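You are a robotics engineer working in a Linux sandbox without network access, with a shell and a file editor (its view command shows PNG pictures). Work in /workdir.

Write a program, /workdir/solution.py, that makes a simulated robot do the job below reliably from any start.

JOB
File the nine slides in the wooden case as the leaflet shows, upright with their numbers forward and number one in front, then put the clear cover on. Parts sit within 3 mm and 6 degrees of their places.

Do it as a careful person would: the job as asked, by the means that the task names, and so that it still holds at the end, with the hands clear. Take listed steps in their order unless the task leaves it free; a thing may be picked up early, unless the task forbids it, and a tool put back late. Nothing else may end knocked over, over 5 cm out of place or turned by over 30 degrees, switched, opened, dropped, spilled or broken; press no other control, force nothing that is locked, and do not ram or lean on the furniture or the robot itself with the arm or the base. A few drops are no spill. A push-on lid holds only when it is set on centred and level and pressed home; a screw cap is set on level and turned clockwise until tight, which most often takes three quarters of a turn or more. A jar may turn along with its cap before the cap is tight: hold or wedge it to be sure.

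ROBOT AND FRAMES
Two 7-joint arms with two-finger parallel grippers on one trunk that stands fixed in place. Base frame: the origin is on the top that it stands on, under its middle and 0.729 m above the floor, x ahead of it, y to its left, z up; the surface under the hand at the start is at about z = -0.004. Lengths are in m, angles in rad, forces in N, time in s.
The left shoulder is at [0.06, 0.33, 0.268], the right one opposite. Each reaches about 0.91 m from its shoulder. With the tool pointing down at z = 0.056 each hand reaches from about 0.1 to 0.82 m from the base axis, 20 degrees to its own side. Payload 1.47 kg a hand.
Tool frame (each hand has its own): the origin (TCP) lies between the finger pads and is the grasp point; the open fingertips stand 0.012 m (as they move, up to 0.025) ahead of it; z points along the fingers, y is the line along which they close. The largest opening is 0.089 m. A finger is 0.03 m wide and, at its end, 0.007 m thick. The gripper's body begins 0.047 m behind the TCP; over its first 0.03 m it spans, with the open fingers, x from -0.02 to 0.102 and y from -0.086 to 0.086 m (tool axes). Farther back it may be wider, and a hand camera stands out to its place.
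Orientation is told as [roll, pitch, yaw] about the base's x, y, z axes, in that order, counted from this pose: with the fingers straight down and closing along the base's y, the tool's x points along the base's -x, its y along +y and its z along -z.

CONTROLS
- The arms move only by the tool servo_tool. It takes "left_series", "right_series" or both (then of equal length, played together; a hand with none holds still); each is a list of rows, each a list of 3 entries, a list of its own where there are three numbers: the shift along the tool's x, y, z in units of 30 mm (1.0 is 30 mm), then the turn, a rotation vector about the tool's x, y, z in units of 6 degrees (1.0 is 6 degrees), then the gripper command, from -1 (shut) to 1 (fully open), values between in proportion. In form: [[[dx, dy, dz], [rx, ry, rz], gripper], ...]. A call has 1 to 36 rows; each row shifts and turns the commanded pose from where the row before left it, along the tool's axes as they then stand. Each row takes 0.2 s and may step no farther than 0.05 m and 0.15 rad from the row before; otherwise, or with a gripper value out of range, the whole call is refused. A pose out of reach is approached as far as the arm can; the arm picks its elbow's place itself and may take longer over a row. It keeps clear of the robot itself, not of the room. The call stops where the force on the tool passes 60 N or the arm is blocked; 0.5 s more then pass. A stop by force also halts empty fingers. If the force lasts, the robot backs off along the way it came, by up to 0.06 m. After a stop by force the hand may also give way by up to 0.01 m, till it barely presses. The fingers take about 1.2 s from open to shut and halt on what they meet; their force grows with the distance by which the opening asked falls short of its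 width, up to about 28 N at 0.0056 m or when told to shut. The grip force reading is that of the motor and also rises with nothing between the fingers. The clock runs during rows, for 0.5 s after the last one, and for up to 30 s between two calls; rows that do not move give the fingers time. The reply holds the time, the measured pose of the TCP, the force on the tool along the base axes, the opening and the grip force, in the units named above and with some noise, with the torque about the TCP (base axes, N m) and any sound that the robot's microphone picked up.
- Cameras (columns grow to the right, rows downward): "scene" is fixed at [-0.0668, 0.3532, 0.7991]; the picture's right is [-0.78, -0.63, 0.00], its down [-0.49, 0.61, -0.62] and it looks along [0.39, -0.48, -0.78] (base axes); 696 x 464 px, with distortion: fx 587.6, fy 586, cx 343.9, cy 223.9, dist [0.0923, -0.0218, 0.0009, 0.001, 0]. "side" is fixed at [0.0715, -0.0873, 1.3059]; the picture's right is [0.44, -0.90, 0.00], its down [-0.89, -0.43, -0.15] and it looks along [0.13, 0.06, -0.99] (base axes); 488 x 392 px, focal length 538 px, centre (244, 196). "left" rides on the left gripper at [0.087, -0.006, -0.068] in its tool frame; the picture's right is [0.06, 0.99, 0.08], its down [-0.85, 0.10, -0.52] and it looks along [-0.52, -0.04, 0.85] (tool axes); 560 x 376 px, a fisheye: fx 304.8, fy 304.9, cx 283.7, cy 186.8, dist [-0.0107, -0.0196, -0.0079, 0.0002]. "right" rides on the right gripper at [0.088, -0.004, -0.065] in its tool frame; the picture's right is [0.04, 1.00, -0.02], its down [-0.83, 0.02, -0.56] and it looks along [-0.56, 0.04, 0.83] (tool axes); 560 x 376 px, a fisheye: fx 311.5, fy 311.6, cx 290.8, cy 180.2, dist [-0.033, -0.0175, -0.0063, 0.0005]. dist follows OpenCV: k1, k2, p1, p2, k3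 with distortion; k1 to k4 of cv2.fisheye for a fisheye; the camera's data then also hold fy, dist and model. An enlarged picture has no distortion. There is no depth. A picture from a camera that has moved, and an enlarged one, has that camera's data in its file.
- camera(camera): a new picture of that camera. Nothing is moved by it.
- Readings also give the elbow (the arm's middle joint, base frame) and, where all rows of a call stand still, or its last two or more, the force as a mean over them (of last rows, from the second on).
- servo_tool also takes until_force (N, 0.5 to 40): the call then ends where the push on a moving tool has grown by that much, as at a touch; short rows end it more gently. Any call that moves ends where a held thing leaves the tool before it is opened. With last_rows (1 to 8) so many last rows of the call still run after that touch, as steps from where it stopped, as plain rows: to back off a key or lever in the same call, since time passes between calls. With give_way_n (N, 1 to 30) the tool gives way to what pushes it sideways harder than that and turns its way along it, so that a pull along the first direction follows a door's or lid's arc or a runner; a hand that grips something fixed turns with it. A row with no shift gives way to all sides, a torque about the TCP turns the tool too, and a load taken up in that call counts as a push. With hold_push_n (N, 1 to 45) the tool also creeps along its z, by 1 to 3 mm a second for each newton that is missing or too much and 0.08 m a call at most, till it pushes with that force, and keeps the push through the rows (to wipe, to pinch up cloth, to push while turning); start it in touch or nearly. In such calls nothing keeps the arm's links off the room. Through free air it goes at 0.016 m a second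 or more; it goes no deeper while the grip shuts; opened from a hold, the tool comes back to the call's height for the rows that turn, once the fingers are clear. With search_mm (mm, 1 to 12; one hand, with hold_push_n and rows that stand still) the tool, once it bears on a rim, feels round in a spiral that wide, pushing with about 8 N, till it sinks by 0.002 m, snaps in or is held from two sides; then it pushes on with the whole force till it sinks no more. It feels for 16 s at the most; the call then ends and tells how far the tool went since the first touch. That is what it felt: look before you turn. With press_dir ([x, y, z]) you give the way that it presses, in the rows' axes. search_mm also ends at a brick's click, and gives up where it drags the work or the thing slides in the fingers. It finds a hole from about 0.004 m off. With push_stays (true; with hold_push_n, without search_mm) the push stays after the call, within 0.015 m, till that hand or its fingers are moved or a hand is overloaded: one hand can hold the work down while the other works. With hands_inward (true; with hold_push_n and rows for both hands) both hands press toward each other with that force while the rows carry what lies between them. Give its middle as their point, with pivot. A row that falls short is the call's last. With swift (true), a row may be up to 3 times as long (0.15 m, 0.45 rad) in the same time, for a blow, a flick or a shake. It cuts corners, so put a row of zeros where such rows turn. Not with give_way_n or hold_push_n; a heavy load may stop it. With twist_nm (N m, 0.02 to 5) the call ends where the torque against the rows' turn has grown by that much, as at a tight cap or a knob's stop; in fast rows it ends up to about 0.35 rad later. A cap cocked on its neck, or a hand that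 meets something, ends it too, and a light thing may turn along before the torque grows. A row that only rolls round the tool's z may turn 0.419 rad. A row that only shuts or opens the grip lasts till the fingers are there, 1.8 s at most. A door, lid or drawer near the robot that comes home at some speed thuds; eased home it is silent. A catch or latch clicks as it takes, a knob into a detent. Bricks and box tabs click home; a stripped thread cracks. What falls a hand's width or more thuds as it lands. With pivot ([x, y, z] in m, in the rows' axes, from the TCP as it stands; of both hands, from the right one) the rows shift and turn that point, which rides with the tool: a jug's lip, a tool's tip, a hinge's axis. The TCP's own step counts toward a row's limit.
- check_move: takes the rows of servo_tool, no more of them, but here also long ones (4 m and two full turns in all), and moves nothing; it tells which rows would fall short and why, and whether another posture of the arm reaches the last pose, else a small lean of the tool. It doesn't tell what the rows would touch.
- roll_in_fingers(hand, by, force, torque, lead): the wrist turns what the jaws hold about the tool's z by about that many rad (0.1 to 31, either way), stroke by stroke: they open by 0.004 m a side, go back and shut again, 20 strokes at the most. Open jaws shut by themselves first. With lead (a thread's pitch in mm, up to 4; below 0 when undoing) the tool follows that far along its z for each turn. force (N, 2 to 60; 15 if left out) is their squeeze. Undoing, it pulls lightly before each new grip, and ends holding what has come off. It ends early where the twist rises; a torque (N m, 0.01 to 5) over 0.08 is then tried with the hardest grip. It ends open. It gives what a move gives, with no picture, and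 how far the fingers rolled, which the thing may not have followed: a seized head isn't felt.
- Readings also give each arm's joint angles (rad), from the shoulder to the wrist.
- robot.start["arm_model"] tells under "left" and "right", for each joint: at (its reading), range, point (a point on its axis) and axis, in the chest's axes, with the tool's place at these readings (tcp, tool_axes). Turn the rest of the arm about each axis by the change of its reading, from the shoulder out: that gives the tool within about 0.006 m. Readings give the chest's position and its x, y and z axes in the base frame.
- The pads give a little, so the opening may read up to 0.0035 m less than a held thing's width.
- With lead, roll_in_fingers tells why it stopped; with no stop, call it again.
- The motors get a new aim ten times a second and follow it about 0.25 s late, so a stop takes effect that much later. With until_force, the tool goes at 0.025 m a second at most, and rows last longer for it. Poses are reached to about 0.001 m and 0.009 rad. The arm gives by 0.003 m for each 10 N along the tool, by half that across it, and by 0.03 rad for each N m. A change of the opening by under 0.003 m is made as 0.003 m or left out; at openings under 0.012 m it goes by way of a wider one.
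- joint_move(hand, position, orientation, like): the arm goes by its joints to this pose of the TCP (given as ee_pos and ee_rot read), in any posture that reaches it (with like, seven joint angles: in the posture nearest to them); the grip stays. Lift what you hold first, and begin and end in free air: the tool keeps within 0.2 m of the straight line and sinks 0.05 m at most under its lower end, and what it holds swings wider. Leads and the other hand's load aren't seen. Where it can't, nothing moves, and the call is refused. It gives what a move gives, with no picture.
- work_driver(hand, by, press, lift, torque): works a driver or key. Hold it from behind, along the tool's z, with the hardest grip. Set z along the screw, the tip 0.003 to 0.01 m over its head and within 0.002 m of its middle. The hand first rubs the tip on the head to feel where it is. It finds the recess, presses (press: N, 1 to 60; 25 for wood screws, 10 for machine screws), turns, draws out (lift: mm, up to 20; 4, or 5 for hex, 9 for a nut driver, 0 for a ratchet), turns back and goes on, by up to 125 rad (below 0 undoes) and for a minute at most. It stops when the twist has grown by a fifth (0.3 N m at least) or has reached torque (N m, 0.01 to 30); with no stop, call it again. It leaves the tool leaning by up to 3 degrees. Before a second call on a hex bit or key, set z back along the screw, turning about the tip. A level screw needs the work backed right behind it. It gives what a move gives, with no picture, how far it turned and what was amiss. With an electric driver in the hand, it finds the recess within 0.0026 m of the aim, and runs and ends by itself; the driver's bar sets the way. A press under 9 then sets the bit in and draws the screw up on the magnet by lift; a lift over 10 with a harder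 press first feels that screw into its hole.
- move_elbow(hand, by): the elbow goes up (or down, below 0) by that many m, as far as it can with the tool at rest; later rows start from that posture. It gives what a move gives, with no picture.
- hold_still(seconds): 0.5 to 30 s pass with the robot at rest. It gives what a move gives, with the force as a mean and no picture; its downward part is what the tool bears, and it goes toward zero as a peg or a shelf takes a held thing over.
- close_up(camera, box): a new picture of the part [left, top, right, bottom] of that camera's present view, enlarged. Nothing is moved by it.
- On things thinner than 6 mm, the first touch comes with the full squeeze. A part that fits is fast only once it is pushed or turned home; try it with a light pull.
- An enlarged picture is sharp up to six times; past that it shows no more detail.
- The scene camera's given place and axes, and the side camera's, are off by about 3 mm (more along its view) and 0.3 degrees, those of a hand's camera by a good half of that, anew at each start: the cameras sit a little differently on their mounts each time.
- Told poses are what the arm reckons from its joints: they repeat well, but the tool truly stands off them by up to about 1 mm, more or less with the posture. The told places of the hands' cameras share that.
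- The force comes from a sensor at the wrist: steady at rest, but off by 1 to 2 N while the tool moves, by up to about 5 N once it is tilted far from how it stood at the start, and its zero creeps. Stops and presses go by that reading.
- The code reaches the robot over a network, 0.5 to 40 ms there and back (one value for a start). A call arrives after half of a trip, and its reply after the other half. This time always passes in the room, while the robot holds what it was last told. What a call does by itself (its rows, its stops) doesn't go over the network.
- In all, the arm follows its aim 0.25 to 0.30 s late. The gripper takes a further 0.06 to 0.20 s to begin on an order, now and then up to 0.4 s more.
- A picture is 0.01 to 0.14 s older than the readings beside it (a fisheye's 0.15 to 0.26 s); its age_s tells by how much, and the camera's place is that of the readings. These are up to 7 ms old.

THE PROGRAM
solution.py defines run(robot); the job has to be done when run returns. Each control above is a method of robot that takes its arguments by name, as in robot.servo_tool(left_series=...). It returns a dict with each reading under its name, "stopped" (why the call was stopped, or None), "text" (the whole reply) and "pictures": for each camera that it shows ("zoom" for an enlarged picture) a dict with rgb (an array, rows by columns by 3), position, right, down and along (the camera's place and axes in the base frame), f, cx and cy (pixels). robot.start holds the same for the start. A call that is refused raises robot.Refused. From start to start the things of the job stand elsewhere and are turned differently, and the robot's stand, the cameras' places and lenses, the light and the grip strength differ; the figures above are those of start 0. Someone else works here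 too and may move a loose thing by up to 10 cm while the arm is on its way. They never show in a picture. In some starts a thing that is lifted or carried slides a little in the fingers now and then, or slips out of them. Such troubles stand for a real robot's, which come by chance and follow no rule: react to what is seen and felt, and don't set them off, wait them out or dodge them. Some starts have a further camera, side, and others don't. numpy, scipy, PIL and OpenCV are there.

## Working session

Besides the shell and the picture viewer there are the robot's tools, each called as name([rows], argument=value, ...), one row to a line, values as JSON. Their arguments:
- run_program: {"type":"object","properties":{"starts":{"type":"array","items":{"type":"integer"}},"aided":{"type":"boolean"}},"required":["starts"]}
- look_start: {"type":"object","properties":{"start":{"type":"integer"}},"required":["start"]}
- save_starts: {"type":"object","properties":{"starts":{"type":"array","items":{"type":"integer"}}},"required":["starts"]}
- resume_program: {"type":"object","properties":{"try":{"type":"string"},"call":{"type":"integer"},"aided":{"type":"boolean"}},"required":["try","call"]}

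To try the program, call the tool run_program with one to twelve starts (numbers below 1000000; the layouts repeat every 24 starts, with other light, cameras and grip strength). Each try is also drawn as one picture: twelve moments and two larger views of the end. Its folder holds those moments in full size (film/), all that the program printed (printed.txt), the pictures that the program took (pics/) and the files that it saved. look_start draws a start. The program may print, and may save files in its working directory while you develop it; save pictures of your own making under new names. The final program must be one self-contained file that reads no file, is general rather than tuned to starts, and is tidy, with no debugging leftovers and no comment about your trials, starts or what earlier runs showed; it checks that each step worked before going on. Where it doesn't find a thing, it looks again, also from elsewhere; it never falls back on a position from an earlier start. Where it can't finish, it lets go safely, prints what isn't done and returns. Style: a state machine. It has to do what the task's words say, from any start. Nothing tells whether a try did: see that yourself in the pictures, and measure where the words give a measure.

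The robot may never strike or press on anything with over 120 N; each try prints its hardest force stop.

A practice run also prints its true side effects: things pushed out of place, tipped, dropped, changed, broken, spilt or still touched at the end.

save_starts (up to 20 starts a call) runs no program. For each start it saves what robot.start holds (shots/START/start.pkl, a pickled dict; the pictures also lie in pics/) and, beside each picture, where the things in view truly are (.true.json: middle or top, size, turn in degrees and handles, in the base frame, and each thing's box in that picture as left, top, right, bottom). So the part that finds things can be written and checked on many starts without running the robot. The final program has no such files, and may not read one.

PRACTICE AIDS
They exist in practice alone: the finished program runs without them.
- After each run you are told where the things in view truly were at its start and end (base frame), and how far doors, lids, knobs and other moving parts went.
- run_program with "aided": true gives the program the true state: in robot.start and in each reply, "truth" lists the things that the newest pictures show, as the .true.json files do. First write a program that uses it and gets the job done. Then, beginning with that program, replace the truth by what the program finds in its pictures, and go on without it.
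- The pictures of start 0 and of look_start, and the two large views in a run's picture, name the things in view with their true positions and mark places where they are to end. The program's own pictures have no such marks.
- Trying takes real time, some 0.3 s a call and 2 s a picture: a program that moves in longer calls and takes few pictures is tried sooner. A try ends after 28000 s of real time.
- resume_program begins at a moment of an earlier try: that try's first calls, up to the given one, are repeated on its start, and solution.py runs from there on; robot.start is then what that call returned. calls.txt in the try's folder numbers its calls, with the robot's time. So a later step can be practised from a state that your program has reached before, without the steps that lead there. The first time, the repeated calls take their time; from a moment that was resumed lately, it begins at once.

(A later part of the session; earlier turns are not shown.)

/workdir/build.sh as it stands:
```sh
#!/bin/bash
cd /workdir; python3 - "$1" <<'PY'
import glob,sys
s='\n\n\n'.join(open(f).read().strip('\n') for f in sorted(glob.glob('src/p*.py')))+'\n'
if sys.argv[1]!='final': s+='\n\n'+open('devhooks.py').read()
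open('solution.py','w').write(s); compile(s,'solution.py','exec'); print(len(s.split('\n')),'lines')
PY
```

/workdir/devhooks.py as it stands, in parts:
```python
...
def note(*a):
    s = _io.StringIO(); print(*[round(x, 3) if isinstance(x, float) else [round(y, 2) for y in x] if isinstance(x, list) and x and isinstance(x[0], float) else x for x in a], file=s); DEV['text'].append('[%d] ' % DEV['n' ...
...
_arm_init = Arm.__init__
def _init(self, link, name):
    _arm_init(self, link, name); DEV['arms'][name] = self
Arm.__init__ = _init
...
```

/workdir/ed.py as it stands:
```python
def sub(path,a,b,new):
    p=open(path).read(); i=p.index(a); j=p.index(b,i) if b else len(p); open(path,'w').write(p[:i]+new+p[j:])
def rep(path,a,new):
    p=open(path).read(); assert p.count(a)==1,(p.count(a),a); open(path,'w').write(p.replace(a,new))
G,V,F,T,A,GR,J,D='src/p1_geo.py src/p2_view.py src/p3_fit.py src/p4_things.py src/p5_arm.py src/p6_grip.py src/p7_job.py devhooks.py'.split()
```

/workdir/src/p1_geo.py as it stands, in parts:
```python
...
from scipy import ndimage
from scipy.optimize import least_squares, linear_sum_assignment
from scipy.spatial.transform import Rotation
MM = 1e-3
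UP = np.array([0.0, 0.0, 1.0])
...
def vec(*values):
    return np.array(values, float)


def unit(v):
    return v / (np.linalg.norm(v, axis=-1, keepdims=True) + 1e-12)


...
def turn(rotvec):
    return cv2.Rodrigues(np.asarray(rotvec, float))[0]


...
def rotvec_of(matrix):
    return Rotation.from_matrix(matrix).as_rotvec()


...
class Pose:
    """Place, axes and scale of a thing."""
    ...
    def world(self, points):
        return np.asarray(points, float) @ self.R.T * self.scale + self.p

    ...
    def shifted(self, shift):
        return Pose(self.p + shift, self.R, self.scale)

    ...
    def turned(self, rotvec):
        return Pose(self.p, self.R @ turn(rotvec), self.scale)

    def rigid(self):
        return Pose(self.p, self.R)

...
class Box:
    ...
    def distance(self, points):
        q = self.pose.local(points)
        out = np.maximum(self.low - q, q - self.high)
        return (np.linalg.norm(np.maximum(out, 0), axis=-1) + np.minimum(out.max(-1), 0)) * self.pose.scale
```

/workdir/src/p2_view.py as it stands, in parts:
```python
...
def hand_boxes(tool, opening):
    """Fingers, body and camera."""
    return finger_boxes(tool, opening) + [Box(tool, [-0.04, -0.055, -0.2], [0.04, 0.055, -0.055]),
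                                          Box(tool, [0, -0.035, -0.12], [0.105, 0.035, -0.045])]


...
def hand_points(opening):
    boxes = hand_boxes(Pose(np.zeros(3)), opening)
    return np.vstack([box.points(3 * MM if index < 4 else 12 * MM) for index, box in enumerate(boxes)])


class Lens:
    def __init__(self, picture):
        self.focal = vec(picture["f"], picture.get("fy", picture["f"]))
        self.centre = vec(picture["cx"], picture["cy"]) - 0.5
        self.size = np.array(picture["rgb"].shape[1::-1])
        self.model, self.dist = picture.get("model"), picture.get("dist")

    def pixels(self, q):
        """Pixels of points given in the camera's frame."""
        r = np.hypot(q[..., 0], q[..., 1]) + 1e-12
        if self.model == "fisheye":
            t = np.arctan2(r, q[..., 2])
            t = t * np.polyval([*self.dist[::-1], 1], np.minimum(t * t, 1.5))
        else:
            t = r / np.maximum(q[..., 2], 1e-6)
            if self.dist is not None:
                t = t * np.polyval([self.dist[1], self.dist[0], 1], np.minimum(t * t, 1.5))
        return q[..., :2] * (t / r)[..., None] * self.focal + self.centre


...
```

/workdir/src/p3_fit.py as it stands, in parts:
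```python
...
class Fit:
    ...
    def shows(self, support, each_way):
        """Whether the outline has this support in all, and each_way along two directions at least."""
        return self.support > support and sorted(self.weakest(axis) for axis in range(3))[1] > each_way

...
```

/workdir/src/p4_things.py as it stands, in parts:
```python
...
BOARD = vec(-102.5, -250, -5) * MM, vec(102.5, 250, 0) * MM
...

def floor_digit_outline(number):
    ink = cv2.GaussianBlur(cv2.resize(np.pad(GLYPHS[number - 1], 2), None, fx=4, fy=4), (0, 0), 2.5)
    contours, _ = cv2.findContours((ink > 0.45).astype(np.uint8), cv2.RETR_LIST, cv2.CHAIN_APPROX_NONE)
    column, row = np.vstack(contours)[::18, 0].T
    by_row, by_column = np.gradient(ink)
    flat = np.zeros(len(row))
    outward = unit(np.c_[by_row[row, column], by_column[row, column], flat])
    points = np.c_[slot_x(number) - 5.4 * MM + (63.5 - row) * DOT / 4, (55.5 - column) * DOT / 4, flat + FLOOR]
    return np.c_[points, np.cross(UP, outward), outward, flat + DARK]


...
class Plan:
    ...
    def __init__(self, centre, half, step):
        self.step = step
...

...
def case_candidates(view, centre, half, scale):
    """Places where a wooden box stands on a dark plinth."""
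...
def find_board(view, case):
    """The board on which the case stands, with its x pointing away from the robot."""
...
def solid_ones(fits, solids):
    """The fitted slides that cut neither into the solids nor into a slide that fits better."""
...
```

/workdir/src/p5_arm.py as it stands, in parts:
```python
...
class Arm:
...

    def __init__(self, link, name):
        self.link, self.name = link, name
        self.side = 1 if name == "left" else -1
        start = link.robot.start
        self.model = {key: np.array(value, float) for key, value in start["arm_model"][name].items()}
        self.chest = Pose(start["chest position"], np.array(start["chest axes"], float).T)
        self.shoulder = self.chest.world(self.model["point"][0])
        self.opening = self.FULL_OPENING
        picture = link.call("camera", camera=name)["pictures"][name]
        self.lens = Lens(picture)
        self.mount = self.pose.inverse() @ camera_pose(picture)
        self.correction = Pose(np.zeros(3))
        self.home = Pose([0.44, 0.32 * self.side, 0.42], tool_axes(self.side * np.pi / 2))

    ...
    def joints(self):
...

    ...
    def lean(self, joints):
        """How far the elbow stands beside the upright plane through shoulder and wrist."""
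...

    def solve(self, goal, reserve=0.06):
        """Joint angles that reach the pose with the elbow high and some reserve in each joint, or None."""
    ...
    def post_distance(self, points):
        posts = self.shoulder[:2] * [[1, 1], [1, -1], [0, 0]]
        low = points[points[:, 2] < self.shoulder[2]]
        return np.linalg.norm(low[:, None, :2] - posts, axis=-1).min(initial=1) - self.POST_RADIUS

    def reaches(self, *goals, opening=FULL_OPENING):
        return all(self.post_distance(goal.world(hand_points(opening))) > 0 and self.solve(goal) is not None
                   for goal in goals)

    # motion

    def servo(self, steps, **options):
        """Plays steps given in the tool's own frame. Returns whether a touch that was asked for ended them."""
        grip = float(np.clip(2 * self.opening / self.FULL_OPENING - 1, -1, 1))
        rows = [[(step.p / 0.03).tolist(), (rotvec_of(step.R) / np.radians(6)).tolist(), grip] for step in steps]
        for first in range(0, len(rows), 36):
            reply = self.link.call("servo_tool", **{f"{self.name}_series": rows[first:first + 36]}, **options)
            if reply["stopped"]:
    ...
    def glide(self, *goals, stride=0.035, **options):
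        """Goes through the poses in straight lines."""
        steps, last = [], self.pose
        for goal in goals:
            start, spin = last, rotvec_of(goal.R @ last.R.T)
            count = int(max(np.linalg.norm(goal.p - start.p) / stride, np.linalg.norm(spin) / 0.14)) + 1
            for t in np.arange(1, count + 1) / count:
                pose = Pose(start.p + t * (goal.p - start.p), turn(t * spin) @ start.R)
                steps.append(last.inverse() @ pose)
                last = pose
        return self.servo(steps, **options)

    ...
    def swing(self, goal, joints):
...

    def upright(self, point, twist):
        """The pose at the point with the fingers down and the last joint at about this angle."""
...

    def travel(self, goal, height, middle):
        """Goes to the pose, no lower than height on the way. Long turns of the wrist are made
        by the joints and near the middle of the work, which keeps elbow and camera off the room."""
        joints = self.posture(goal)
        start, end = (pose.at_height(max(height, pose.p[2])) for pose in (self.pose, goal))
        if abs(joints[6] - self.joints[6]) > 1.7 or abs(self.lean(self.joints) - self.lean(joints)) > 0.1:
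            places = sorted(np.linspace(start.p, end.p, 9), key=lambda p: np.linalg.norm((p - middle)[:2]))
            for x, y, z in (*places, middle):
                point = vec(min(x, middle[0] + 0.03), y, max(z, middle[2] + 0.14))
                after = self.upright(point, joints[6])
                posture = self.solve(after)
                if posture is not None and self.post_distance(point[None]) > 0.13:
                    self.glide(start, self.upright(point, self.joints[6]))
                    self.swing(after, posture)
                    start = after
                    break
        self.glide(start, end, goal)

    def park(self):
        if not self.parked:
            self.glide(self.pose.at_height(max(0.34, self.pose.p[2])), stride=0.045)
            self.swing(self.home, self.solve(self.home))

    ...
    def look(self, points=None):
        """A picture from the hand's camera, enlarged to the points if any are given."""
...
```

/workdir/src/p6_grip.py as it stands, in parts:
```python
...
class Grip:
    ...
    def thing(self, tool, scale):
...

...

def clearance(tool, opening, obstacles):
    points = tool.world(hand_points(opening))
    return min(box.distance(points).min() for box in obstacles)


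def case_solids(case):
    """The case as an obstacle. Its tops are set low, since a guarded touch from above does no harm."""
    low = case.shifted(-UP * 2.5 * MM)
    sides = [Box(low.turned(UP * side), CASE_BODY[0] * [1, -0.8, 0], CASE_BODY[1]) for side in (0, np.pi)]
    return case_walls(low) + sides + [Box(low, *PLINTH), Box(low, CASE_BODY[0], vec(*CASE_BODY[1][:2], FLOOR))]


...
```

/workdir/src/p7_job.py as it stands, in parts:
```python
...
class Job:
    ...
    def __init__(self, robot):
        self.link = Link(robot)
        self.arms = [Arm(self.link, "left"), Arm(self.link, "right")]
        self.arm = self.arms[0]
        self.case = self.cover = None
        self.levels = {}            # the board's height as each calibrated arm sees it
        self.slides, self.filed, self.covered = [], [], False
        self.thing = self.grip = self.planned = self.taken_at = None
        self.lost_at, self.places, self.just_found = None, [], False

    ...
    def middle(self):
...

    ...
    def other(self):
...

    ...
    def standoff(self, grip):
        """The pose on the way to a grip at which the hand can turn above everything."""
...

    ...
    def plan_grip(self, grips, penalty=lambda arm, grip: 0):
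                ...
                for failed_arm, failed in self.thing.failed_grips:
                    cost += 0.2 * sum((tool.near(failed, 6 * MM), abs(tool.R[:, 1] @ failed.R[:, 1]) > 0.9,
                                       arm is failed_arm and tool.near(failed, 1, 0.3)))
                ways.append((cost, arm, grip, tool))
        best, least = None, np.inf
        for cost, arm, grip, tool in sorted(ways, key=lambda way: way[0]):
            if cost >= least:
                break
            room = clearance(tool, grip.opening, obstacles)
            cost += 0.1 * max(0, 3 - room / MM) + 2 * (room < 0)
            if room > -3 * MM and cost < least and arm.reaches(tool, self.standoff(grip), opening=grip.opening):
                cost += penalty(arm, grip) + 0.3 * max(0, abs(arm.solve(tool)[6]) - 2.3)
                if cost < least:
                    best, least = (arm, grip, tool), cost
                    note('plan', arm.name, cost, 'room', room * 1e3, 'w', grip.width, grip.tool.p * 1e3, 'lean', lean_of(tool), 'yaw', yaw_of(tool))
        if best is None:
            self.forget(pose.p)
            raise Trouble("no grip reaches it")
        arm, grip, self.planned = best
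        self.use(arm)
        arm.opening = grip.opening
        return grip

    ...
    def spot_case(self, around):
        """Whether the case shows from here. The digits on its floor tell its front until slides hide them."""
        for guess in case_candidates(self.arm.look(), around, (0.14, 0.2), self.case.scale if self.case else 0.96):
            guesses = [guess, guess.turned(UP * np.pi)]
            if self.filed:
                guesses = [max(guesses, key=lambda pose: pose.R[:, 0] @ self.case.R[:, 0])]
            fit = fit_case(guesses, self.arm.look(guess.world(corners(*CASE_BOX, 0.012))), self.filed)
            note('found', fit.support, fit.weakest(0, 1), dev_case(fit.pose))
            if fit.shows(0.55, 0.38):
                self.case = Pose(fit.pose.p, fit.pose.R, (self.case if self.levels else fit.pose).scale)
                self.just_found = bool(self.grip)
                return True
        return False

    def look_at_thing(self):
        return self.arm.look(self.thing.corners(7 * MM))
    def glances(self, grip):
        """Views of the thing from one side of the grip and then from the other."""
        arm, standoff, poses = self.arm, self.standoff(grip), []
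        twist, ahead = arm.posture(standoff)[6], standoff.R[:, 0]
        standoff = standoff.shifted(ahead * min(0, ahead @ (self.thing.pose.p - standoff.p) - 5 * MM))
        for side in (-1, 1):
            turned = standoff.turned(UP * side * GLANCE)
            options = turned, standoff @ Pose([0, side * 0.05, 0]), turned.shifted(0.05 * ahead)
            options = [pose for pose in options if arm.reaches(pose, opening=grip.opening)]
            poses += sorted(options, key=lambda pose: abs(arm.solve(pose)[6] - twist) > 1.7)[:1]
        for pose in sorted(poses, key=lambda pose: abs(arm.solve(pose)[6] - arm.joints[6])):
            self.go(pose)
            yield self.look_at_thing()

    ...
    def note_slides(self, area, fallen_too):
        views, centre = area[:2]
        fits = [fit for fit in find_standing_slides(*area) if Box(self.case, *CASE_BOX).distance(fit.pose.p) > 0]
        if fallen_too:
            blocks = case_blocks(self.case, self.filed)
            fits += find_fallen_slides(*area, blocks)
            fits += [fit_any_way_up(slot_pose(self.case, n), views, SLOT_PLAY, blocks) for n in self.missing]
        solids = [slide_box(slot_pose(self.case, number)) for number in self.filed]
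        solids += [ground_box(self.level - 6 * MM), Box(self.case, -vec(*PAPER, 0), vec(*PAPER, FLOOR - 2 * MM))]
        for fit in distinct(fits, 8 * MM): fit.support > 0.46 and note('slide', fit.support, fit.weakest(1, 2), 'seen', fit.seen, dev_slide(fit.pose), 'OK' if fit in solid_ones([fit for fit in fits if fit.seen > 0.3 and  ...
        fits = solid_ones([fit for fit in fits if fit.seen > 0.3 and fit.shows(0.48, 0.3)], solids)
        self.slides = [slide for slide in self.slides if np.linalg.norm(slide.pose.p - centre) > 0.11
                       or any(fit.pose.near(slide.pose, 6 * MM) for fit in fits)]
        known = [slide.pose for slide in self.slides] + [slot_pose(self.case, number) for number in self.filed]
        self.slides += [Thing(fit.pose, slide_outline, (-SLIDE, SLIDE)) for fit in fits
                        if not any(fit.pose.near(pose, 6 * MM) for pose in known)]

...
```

```bash
cd /workdir && awk '/PRINT/{c++} c>=1' runs/016_start2/notes.txt | grep -v "\] plan" | cut -c1-200 | head -130
```

```text
[156] PRINT take_slide: stopped in row 5 (right hand): the held thing left the tool; the commanded pose is now the measured one
[156] == recover  t=210 right
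[158] == survey  t=212 right [ 0.33 -0.32  0.  ]
[171] views 3
[171] slide 0.823 0.8 seen 1.0 pink(1.2 -0.1 0.3 | 168.7) tilt 99/98 OK
[171] slide 0.781 0.71 seen 1.0 black(0.6 -0.0 -1.0 | -179.8) OK
[171] slide 0.772 0.75 seen 1.0 green(0.7 -0.1 -1.3 | -180.0) OK
[171] slide 0.605 0.539 seen 1.0 pink(77.7 -97.4 29.3 | -104.2) tilt 153/98 OK
[171] slide 0.549 0.463 seen 1.0 pink(71.8 24.8 28.7 | -5.0) tilt 90/98 OK
[171] slide 0.468 0.433 seen 1.0 pink(61.7 74.2 21.3 | -9.8) tilt 2/98 no
[171] slide 0.467 0.439 seen 1.0 black(5.1 3.6 6.5 | 170.5) tilt 60/0 no
[171] slide 0.464 0.407 seen 0.974 pink(74.1 45.0 74.4 | 77.8) tilt 166/98 no
[171] cover 0.818 err(0.5 -0.3 -0.4 | -0.4) tilt 0.0/0
[171] == read_slide  t=231 right
[174] fit [0.01] 0.006 seen 0.937 pink(72.5 24.8 28.7 | -5.0) tilt 90/98
[174] == read_slide  t=242 right
[177] fit [0.01] 0.006 seen 1.0 pink(77.8 -96.9 29.1 | -104.2) tilt 153/98
[177] == read_slide  t=246 right
[180] fit [0.89] 0.836 seen 1.0 pink(0.8 0.2 0.2 | 169.1) tilt 99/98
[180] label 8 [0.93 0.81]
[180] == take_slide  t=250 right
[189] fit [0.86, 0.83, 0.86] 0.778 seen 1.0 pink(0.9 -0.1 0.8 | 166.4) tilt 98/98
[193]    stopped: servo_tool stopped in row 7 (right hand): the force on the tool changed by as much as was asked; the commanded pose now lies on the row's line, as far along as the tool got
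[194]    stopped: servo_tool stopped in row 2 (right hand): the force on the tool changed by as much as was asked; the commanded pose now lies on the row's line, as far along as the tool got
[194] at grip [-0.06 -0.28  0.11] [-3.76 -0.26  1.86] -0.103
[195] shut 0.049
[196] == insert_slide  t=275 right
[196] == hand_over  t=275 right
[196] meeting [ 0.33 -0.05  0.13] 0.003 [ 0.    0.   31.03] [ 0.43 -0.29 -0.01  2.79  1.42  0.82 -2.29] [ 2.   -0.39 -1.2   2.62  1.5   0.29 -0.7 ]
[206] fit [0.55, 0.62] 0.558 seen 0.781 pink(1.1 -1.2 -0.1 | 1.0) tilt 53/55
[210] at grip [-0.07  0.12  0.42] [ 1.99 -6.91 -4.98] 0.445
[211] shut 0.003
[213] == insert_slide  t=301 left
[218] case 0.769 0.797 0.736 [-0.46 -0.12  0.  ] err(0.5 -0.5 0.5 | 0.1) s 0.9821/0.9798
[218] held hover w 0.0032 pink(0.1 -1.9 4.0 | 0.0) tilt 0/2
[221] in [  1.15   0.16 -14.54] [-0.2 -2.5  0.8] 15.282
[223] == check_slide  t=315 left
[227] check 0.781 0.753 [ 0.16 -0.33  1.28] pink(0.3 -1.3 2.5 | 0.1) tilt 2/2
[227] label 8 [0.95 0.81]
[227] == take_slide  t=318 left
[236] fit [0.85, 0.82, 0.87] 0.841 seen 0.748 black(0.6 0.1 0.2 | 0.1)
[240] at grip [-0.11  0.    0.92] [-1.16 -0.49  6.  ] 0.923
[241] shut 0.003
[242] == insert_slide  t=338 left
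[247] case 0.756 0.798 0.676 [-0.02 -0.35  0.  ] err(0.5 -0.9 0.5 | -0.0) s 0.9821/0.9798
[247] held hover w 0.0032 black(-0.0 -0.4 4.5 | -0.0)
[250] in [ -0.25   0.39 -12.24] [-0.3  0.3  0.7] 13.888
[252] == check_slide  t=353 left
[256] check 0.835 0.794 [-0.05  0.16  0.2 ] black(0.5 -1.0 1.4 | -0.3)
[256] label 7 [0.97 0.67]
[256] == take_slide  t=356 left
[267] fit [0.76, 0.73, 0.77] 0.735 seen 0.746 orange(0.5 -0.4 0.1 | 0.1)
[271] at grip [ 0.13 -0.24 -0.74] [ 5.2  -1.54 -1.72] 0.791
[272] shut 0.003
[273] == insert_slide  t=380 left
[278] case 0.736 0.8 0.604 [ 0.03 -0.17  0.  ] err(0.5 -1.0 0.5 | 0.0) s 0.9821/0.9798
[278] held hover w 0.0032 orange(0.0 -0.9 0.8 | -0.1)
[281] in [ -0.02  -0.42 -12.08] [0.  0.2 0.6] 14.014
[283] == check_slide  t=396 left
[287] check 0.849 0.794 [-0.13  0.34 -0.74] orange(-0.1 -0.9 0.5 | -0.3)
[287] label 6 [0.93 0.8 ]
[287] == take_slide  t=399 left
[295] fit [0.82, 0.76] 0.787 seen 0.821 green(0.6 -0.1 -0.2 | -0.1)
[299] at grip [-0.41  0.19  0.2 ] [-3.26 -2.82 -0.71] 0.493
[300] shut 0.003
[301] == insert_slide  t=418 left
[304] case 0.754 0.797 0.671 [0.1  0.48 0.  ] err(0.6 -0.6 0.5 | 0.1) s 0.9821/0.9798
[304] held hover w 0.0032 green(0.4 0.4 0.5 | 0.2)
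[307] in [  0.21  -0.16 -13.63] [0.1 0.2 0.2] 14.455
[309] == check_slide  t=427 left
[313] check 0.887 0.844 [ 0.2  -0.76  0.07] green(0.7 -0.3 1.3 | 0.2)
[313] label 5 [0.9  0.85]
[313] == take_slide  t=431 left
[322] fit [0.75, 0.72, 0.82] 0.724 seen 0.687 white(0.3 -0.0 0.1 | -0.6)
[326] at grip [-0.1   0.48  0.1 ] [ 4.51 -1.39  2.52] 0.503
[327] shut 0.003
[328] == insert_slide  t=450 left
[333] case 0.775 0.807 0.69 [ 0.06 -0.37  0.  ] err(0.6 -1.0 0.5 | -0.0) s 0.9821/0.9798
[333] held hover w 0.0032 white(0.5 -0.2 0.6 | 0.1)
[336] in [ -0.3    0.06 -13.92] [ 0.3 -0.1  0.2] 14.316
[338] == check_slide  t=464 left
[342] check 0.787 0.693 [-0.44 -0.42 -1.87] white(0.6 -1.2 -0.6 | 0.1) tilt 1/2
[342] label 4 [0.92 0.57]
[342] == take_slide  t=467 left
[353] fit [0.85, 0.84, 0.79] 0.816 seen 0.748 blue(0.1 -0.8 -0.4 | 0.1)
[357] at grip [-0.09  0.14  0.17] [-4.85  4.49 -0.92] 0.238
[358] shut 0.003
[359]    stopped: servo_tool stopped in row 5 (left hand): the held thing left the tool; the commanded pose is now the measured one
[359] PRINT take_slide: stopped in row 5 (left hand): the held thing left the tool; the commanded pose is now the measured one
[359] == recover  t=491 left
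[361] == survey  t=492 left [0.23 0.1  0.  ]
[374] views 3
[374] slide 0.755 0.74 seen 1.0 red(0.8 -0.3 -0.5 | -0.7) OK
[374] slide 0.712 0.711 seen 1.0 blue(0.6 -0.6 0.4 | -179.7) OK
[374] slide 0.667 0.595 seen 1.0 yellow(0.7 -0.4 0.7 | -179.7) OK
[374] slide 0.474 0.39 seen 1.0 blue(2.9 -1.4 -17.8 | -176.9) tilt 169/1 no
[374] cover 0.189 err(-118.5 453.6 -3.3 | 6.3) tilt 0.0/0
[374] == read_slide  t=512 left
[377] fit [0.85] 0.796 seen 0.655 blue(0.3 -0.9 -0.2 | -180.0)
[380] fit [0.85, 0.85] 0.838 seen 0.736 blue(0.4 -0.9 -0.5 | 0.1)
[380] label 3 [0.94 0.79]
[380] == take_slide  t=526 left
[389] fit [0.84, 0.84, 0.77] 0.803 seen 0.748 blue(0.4 -0.8 -0.5 | -0.1)
[393] at grip [-0.06 -0.31 -0.26] [ 0.51 -1.93  0.44] 0.406
[394] shut 0.003
[395] == insert_slide  t=544 left
[400] case 0.743 0.797 0.638 [ 0.02 -0.1   0.  ] err(0.6 -1.1 0.5 | 0.0) s 0.9821/0.9798
[400] held hover w 0.0032 blue(-0.4 -0.4 0.4 | -0.1)
[403]    stopped: servo_tool stopped in row 8 (left hand): the force on the tool changed by as much as was asked; the commanded pose now lies on the row's line, as far along as the tool got
[404] in [  0.86  -0.24 -12.37] [ 0.2 -0.7  0. ] 14.095
[406] == check_slide  t=562 left
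[410] check 0.912 0.849 [-0.17  0.27 -1.09] blue(0.4 -1.5 0.2 | -0.3)
[410] label 3 [0.93 0.79]
[410] == take_slide  t=566 left
[421] fit [0.69, 0.66, 0.75] 0.638 seen 0.746 yellow(0.7 -0.3 -0.1 | 0.0)
[425] at grip [ 0.39 -0.42  0.06] [-2.66 -2.73 -2.92] 0.575
[426] shut 0.003
[427] == insert_slide  t=589 left
[432] case 0.722 0.791 0.574 [ 0.02 -0.02  0.  ] err(0.7 -1.1 0.5 | -0.0) s 0.9821/0.9798
[432] held hover w 0.0032 yellow(0.5 -1.2 0.7 | 0.2)
[435] in [  0.25  -0.45 -14.09] [ 0.3 -0.2  0.4] 14.519
[437] == check_slide  t=603 left
[441] check 0.801 0.756 [0.21 0.92 0.31] yellow(0.3 -0.7 1.5 | -0.3) tilt 3/3
[441] label 2 [0.92 0.74]
[441] == take_slide  t=606 left
[452] fit [0.75, 0.78, 0.75] 0.741 seen 0.7 red(0.6 -0.3 -0.4 | -0.5)
[456] at grip [-0.29  0.57 -0.66] [-1.84  0.82 -1.25] 0.924
[457] shut 0.003
[458] == insert_slide  t=630 left
[461] case 0.645 0.737 0.437 [0.01 0.35 0.  ] err(0.7 -0.7 0.5 | 0.1) s 0.9821/0.9798
```

```bash
cd /workdir && cat > e1.py <<'E'
from ed import *
rep(G,"from scipy.optimize import least_squares, linear_sum_assignment","from scipy.optimize import least_squares")
rep(G,'''    def rigid(self):
''','''    def toward(self, other, share):
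        return Pose(self.p + share * (other.p - self.p), turn(share * rotvec_of(other.R @ self.R.T)) @ self.R)

    def rigid(self):
''')
rep(V,'''Box(tool, [-0.04, -0.055, -0.2], [0.04, 0.055, -0.055])''','''Box(tool, [-0.04, -0.055, -0.27], [0.04, 0.055, -0.055])''')
rep(V,'''class Lens:''','''def clearance(tool, opening, obstacles):
    points = tool.world(hand_points(opening))
    return min((box.distance(points).min() for box in obstacles), default=1.0)


class Lens:''')
sub(GR,"def clearance(","def case_solids","")
rep(T,'''def floor_digit_outline(''','''def surroundings(board):
    """Generous bounds of the leaflet, which leans away behind the board, and of the stack of trays beside it."""
    back, side, _ = BOARD[1] * board.scale
    leaflet = board.rigid() @ Pose([back + 0.02, 0, 0], turn([0, 0.6, 0]))
    trays = board.rigid() @ Pose([back + 0.045, 0.015 - side, 0])
    return [Box(leaflet, [0, -0.3, -0.05], [0.3, 0.23, 0.32]), Box(trays, [0, -0.4, -0.05], [0.3, 0, 0.28])]


def floor_digit_outline(''')
rep(A,'''        self.opening = self.FULL_OPENING
''','''        self.opening, self.room = self.FULL_OPENING, room
''')
rep(A,"def __init__(self, link, name):","def __init__(self, link, name, room):")
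sub(A,"    def reaches(","    # motion",'''    def reaches(self, *goals, opening=FULL_OPENING, margin=0.0):
        return all(self.post_distance(goal.world(hand_points(opening))) > 0
                   and clearance(goal, opening, self.room) > margin and self.solve(goal) is not None for goal in goals)

    def passes(self, start, end):
        """Whether the straight way between the poses keeps off the room, or no nearer to it than its ends."""
        gaps = [clearance(start.toward(end, share), self.opening, self.room) for share in np.linspace(0, 1, 11)]
        return min(gaps) > min(0, gaps[0], gaps[-1]) - 3 * MM

    def can_turn_at(self, point):
        return min([self.post_distance(point[None]), *(box.distance(point) for box in self.room)]) > 0.13

''')
rep(A,'''            start, spin = last, rotvec_of(goal.R @ last.R.T)
            count = int(max(np.linalg.norm(goal.p - start.p) / stride, np.linalg.norm(spin) / 0.14)) + 1
            for t in np.arange(1, count + 1) / count:
                pose = Pose(start.p + t * (goal.p - start.p), turn(t * spin) @ start.R)
''','''            start, spin = last, rotvec_of(goal.R @ last.R.T)
            count = int(max(np.linalg.norm(goal.p - start.p) / stride, np.linalg.norm(spin) / 0.14)) + 1
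            for share in np.arange(1, count + 1) / count:
                pose = start.toward(goal, share)
''')
sub(A,"        if abs(joints[6] - self.joints[6]) > 1.7 or","    def park(",'''        long_turn = abs(joints[6] - self.joints[6]) > 1.7 or abs(self.lean(self.joints) - self.lean(joints)) > 0.1
        if long_turn or not self.passes(start, end):
            places = sorted(np.linspace(start.p, end.p, 9), key=lambda p: np.linalg.norm((p - middle)[:2]))
            for x, y, z in (*places, middle, middle + 0.3 * UP):
                point = vec(min(x, middle[0] + 0.03), y, max(z, middle[2] + 0.14))
                before, after = self.upright(point, self.joints[6]), self.upright(point, joints[6])
                if self.can_turn_at(point) and self.passes(start, before) and self.passes(after, end) \\
                        and self.reaches(after):
                    self.glide(start, before)
                    self.swing(after, self.solve(after))
                    start = after
                    break
        self.glide(start, end, goal)

''')
rep(J,'''        self.arms = [Arm(self.link, "left"), Arm(self.link, "right")]
''','''        self.room = []              # what stands round the board
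        self.arms = [Arm(self.link, name, self.room) for name in ("left", "right")]
''')
rep(J,'''            room = clearance(tool, grip.opening, obstacles)
            cost += 0.1 * max(0, 3 - room / MM) + 2 * (room < 0)
            if room > -3 * MM and cost < least and arm.reaches(tool, self.standoff(grip), opening=grip.opening):
''','''            gap = clearance(tool, grip.opening, obstacles)
            cost += 0.1 * max(0, 3 - gap / MM) + 2 * (gap < 0)
            cost += 40 * max(0, 0.01 - clearance(tool, grip.opening, self.room))
            if gap < -3 * MM or cost >= least:
                continue
            if arm.reaches(tool, self.standoff(grip), opening=grip.opening, margin=-0.025 * self.thing.examined):
''')
rep(J,"note('plan', arm.name, cost, 'room', room * 1e3,","note('plan', arm.name, cost, 'room', gap * 1e3, clearance(tool, grip.opening, self.room) * 1e3,")
rep(J,'''        for guess in case_candidates(self.arm.look(), around, (0.14, 0.2), self.case.scale if self.case else 0.96):
''','''        overview = self.arm.look()
        for guess in case_candidates(overview, around, (0.14, 0.2), self.case.scale if self.case else 0.96):
''')
rep(J,'''                self.just_found = bool(self.grip)
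''','''                self.just_found = bool(self.grip)
                if not self.room:
                    self.room += surroundings(find_board(overview, self.case))
                    note('room', self.room[0].pose.p, self.room[1].pose.p)
''')
rep(J,'''            options = turned, standoff @ Pose([0, side * 0.05, 0]), turned.shifted(0.05 * ahead)
''','''            options = (turned, standoff @ Pose([0, side * 0.05, 0]), turned.shifted(0.05 * ahead),
                       turned.shifted(0.04 * unit(self.middle + 0.2 * UP - turned.p)))
''')
rep(J,'''        fits = solid_ones([fit for fit in fits if fit.seen > 0.3 and fit.shows(0.48, 0.3)], solids)
''','''        fits = [fit for fit in fits if all(box.distance(fit.pose.p) > -0.025 for box in self.room)]
        fits = solid_ones([fit for fit in fits if fit.seen > 0.3 and fit.shows(0.48, 0.3)], solids)
''')
rep(D,'''def _init(self, link, name):
    _arm_init(self, link, name)''','''def _init(self, link, name, room):
    _arm_init(self, link, name, room)''')
E
python3 e1.py && ./build.sh
```

```text
1766 lines
```

```bash
cd /workdir && python3 - <<'E'
from ed import *
rep(J,"margin=-0.025 * self.thing.examined","margin=-0.025")
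E
./build.sh
```

```text
1766 lines
```

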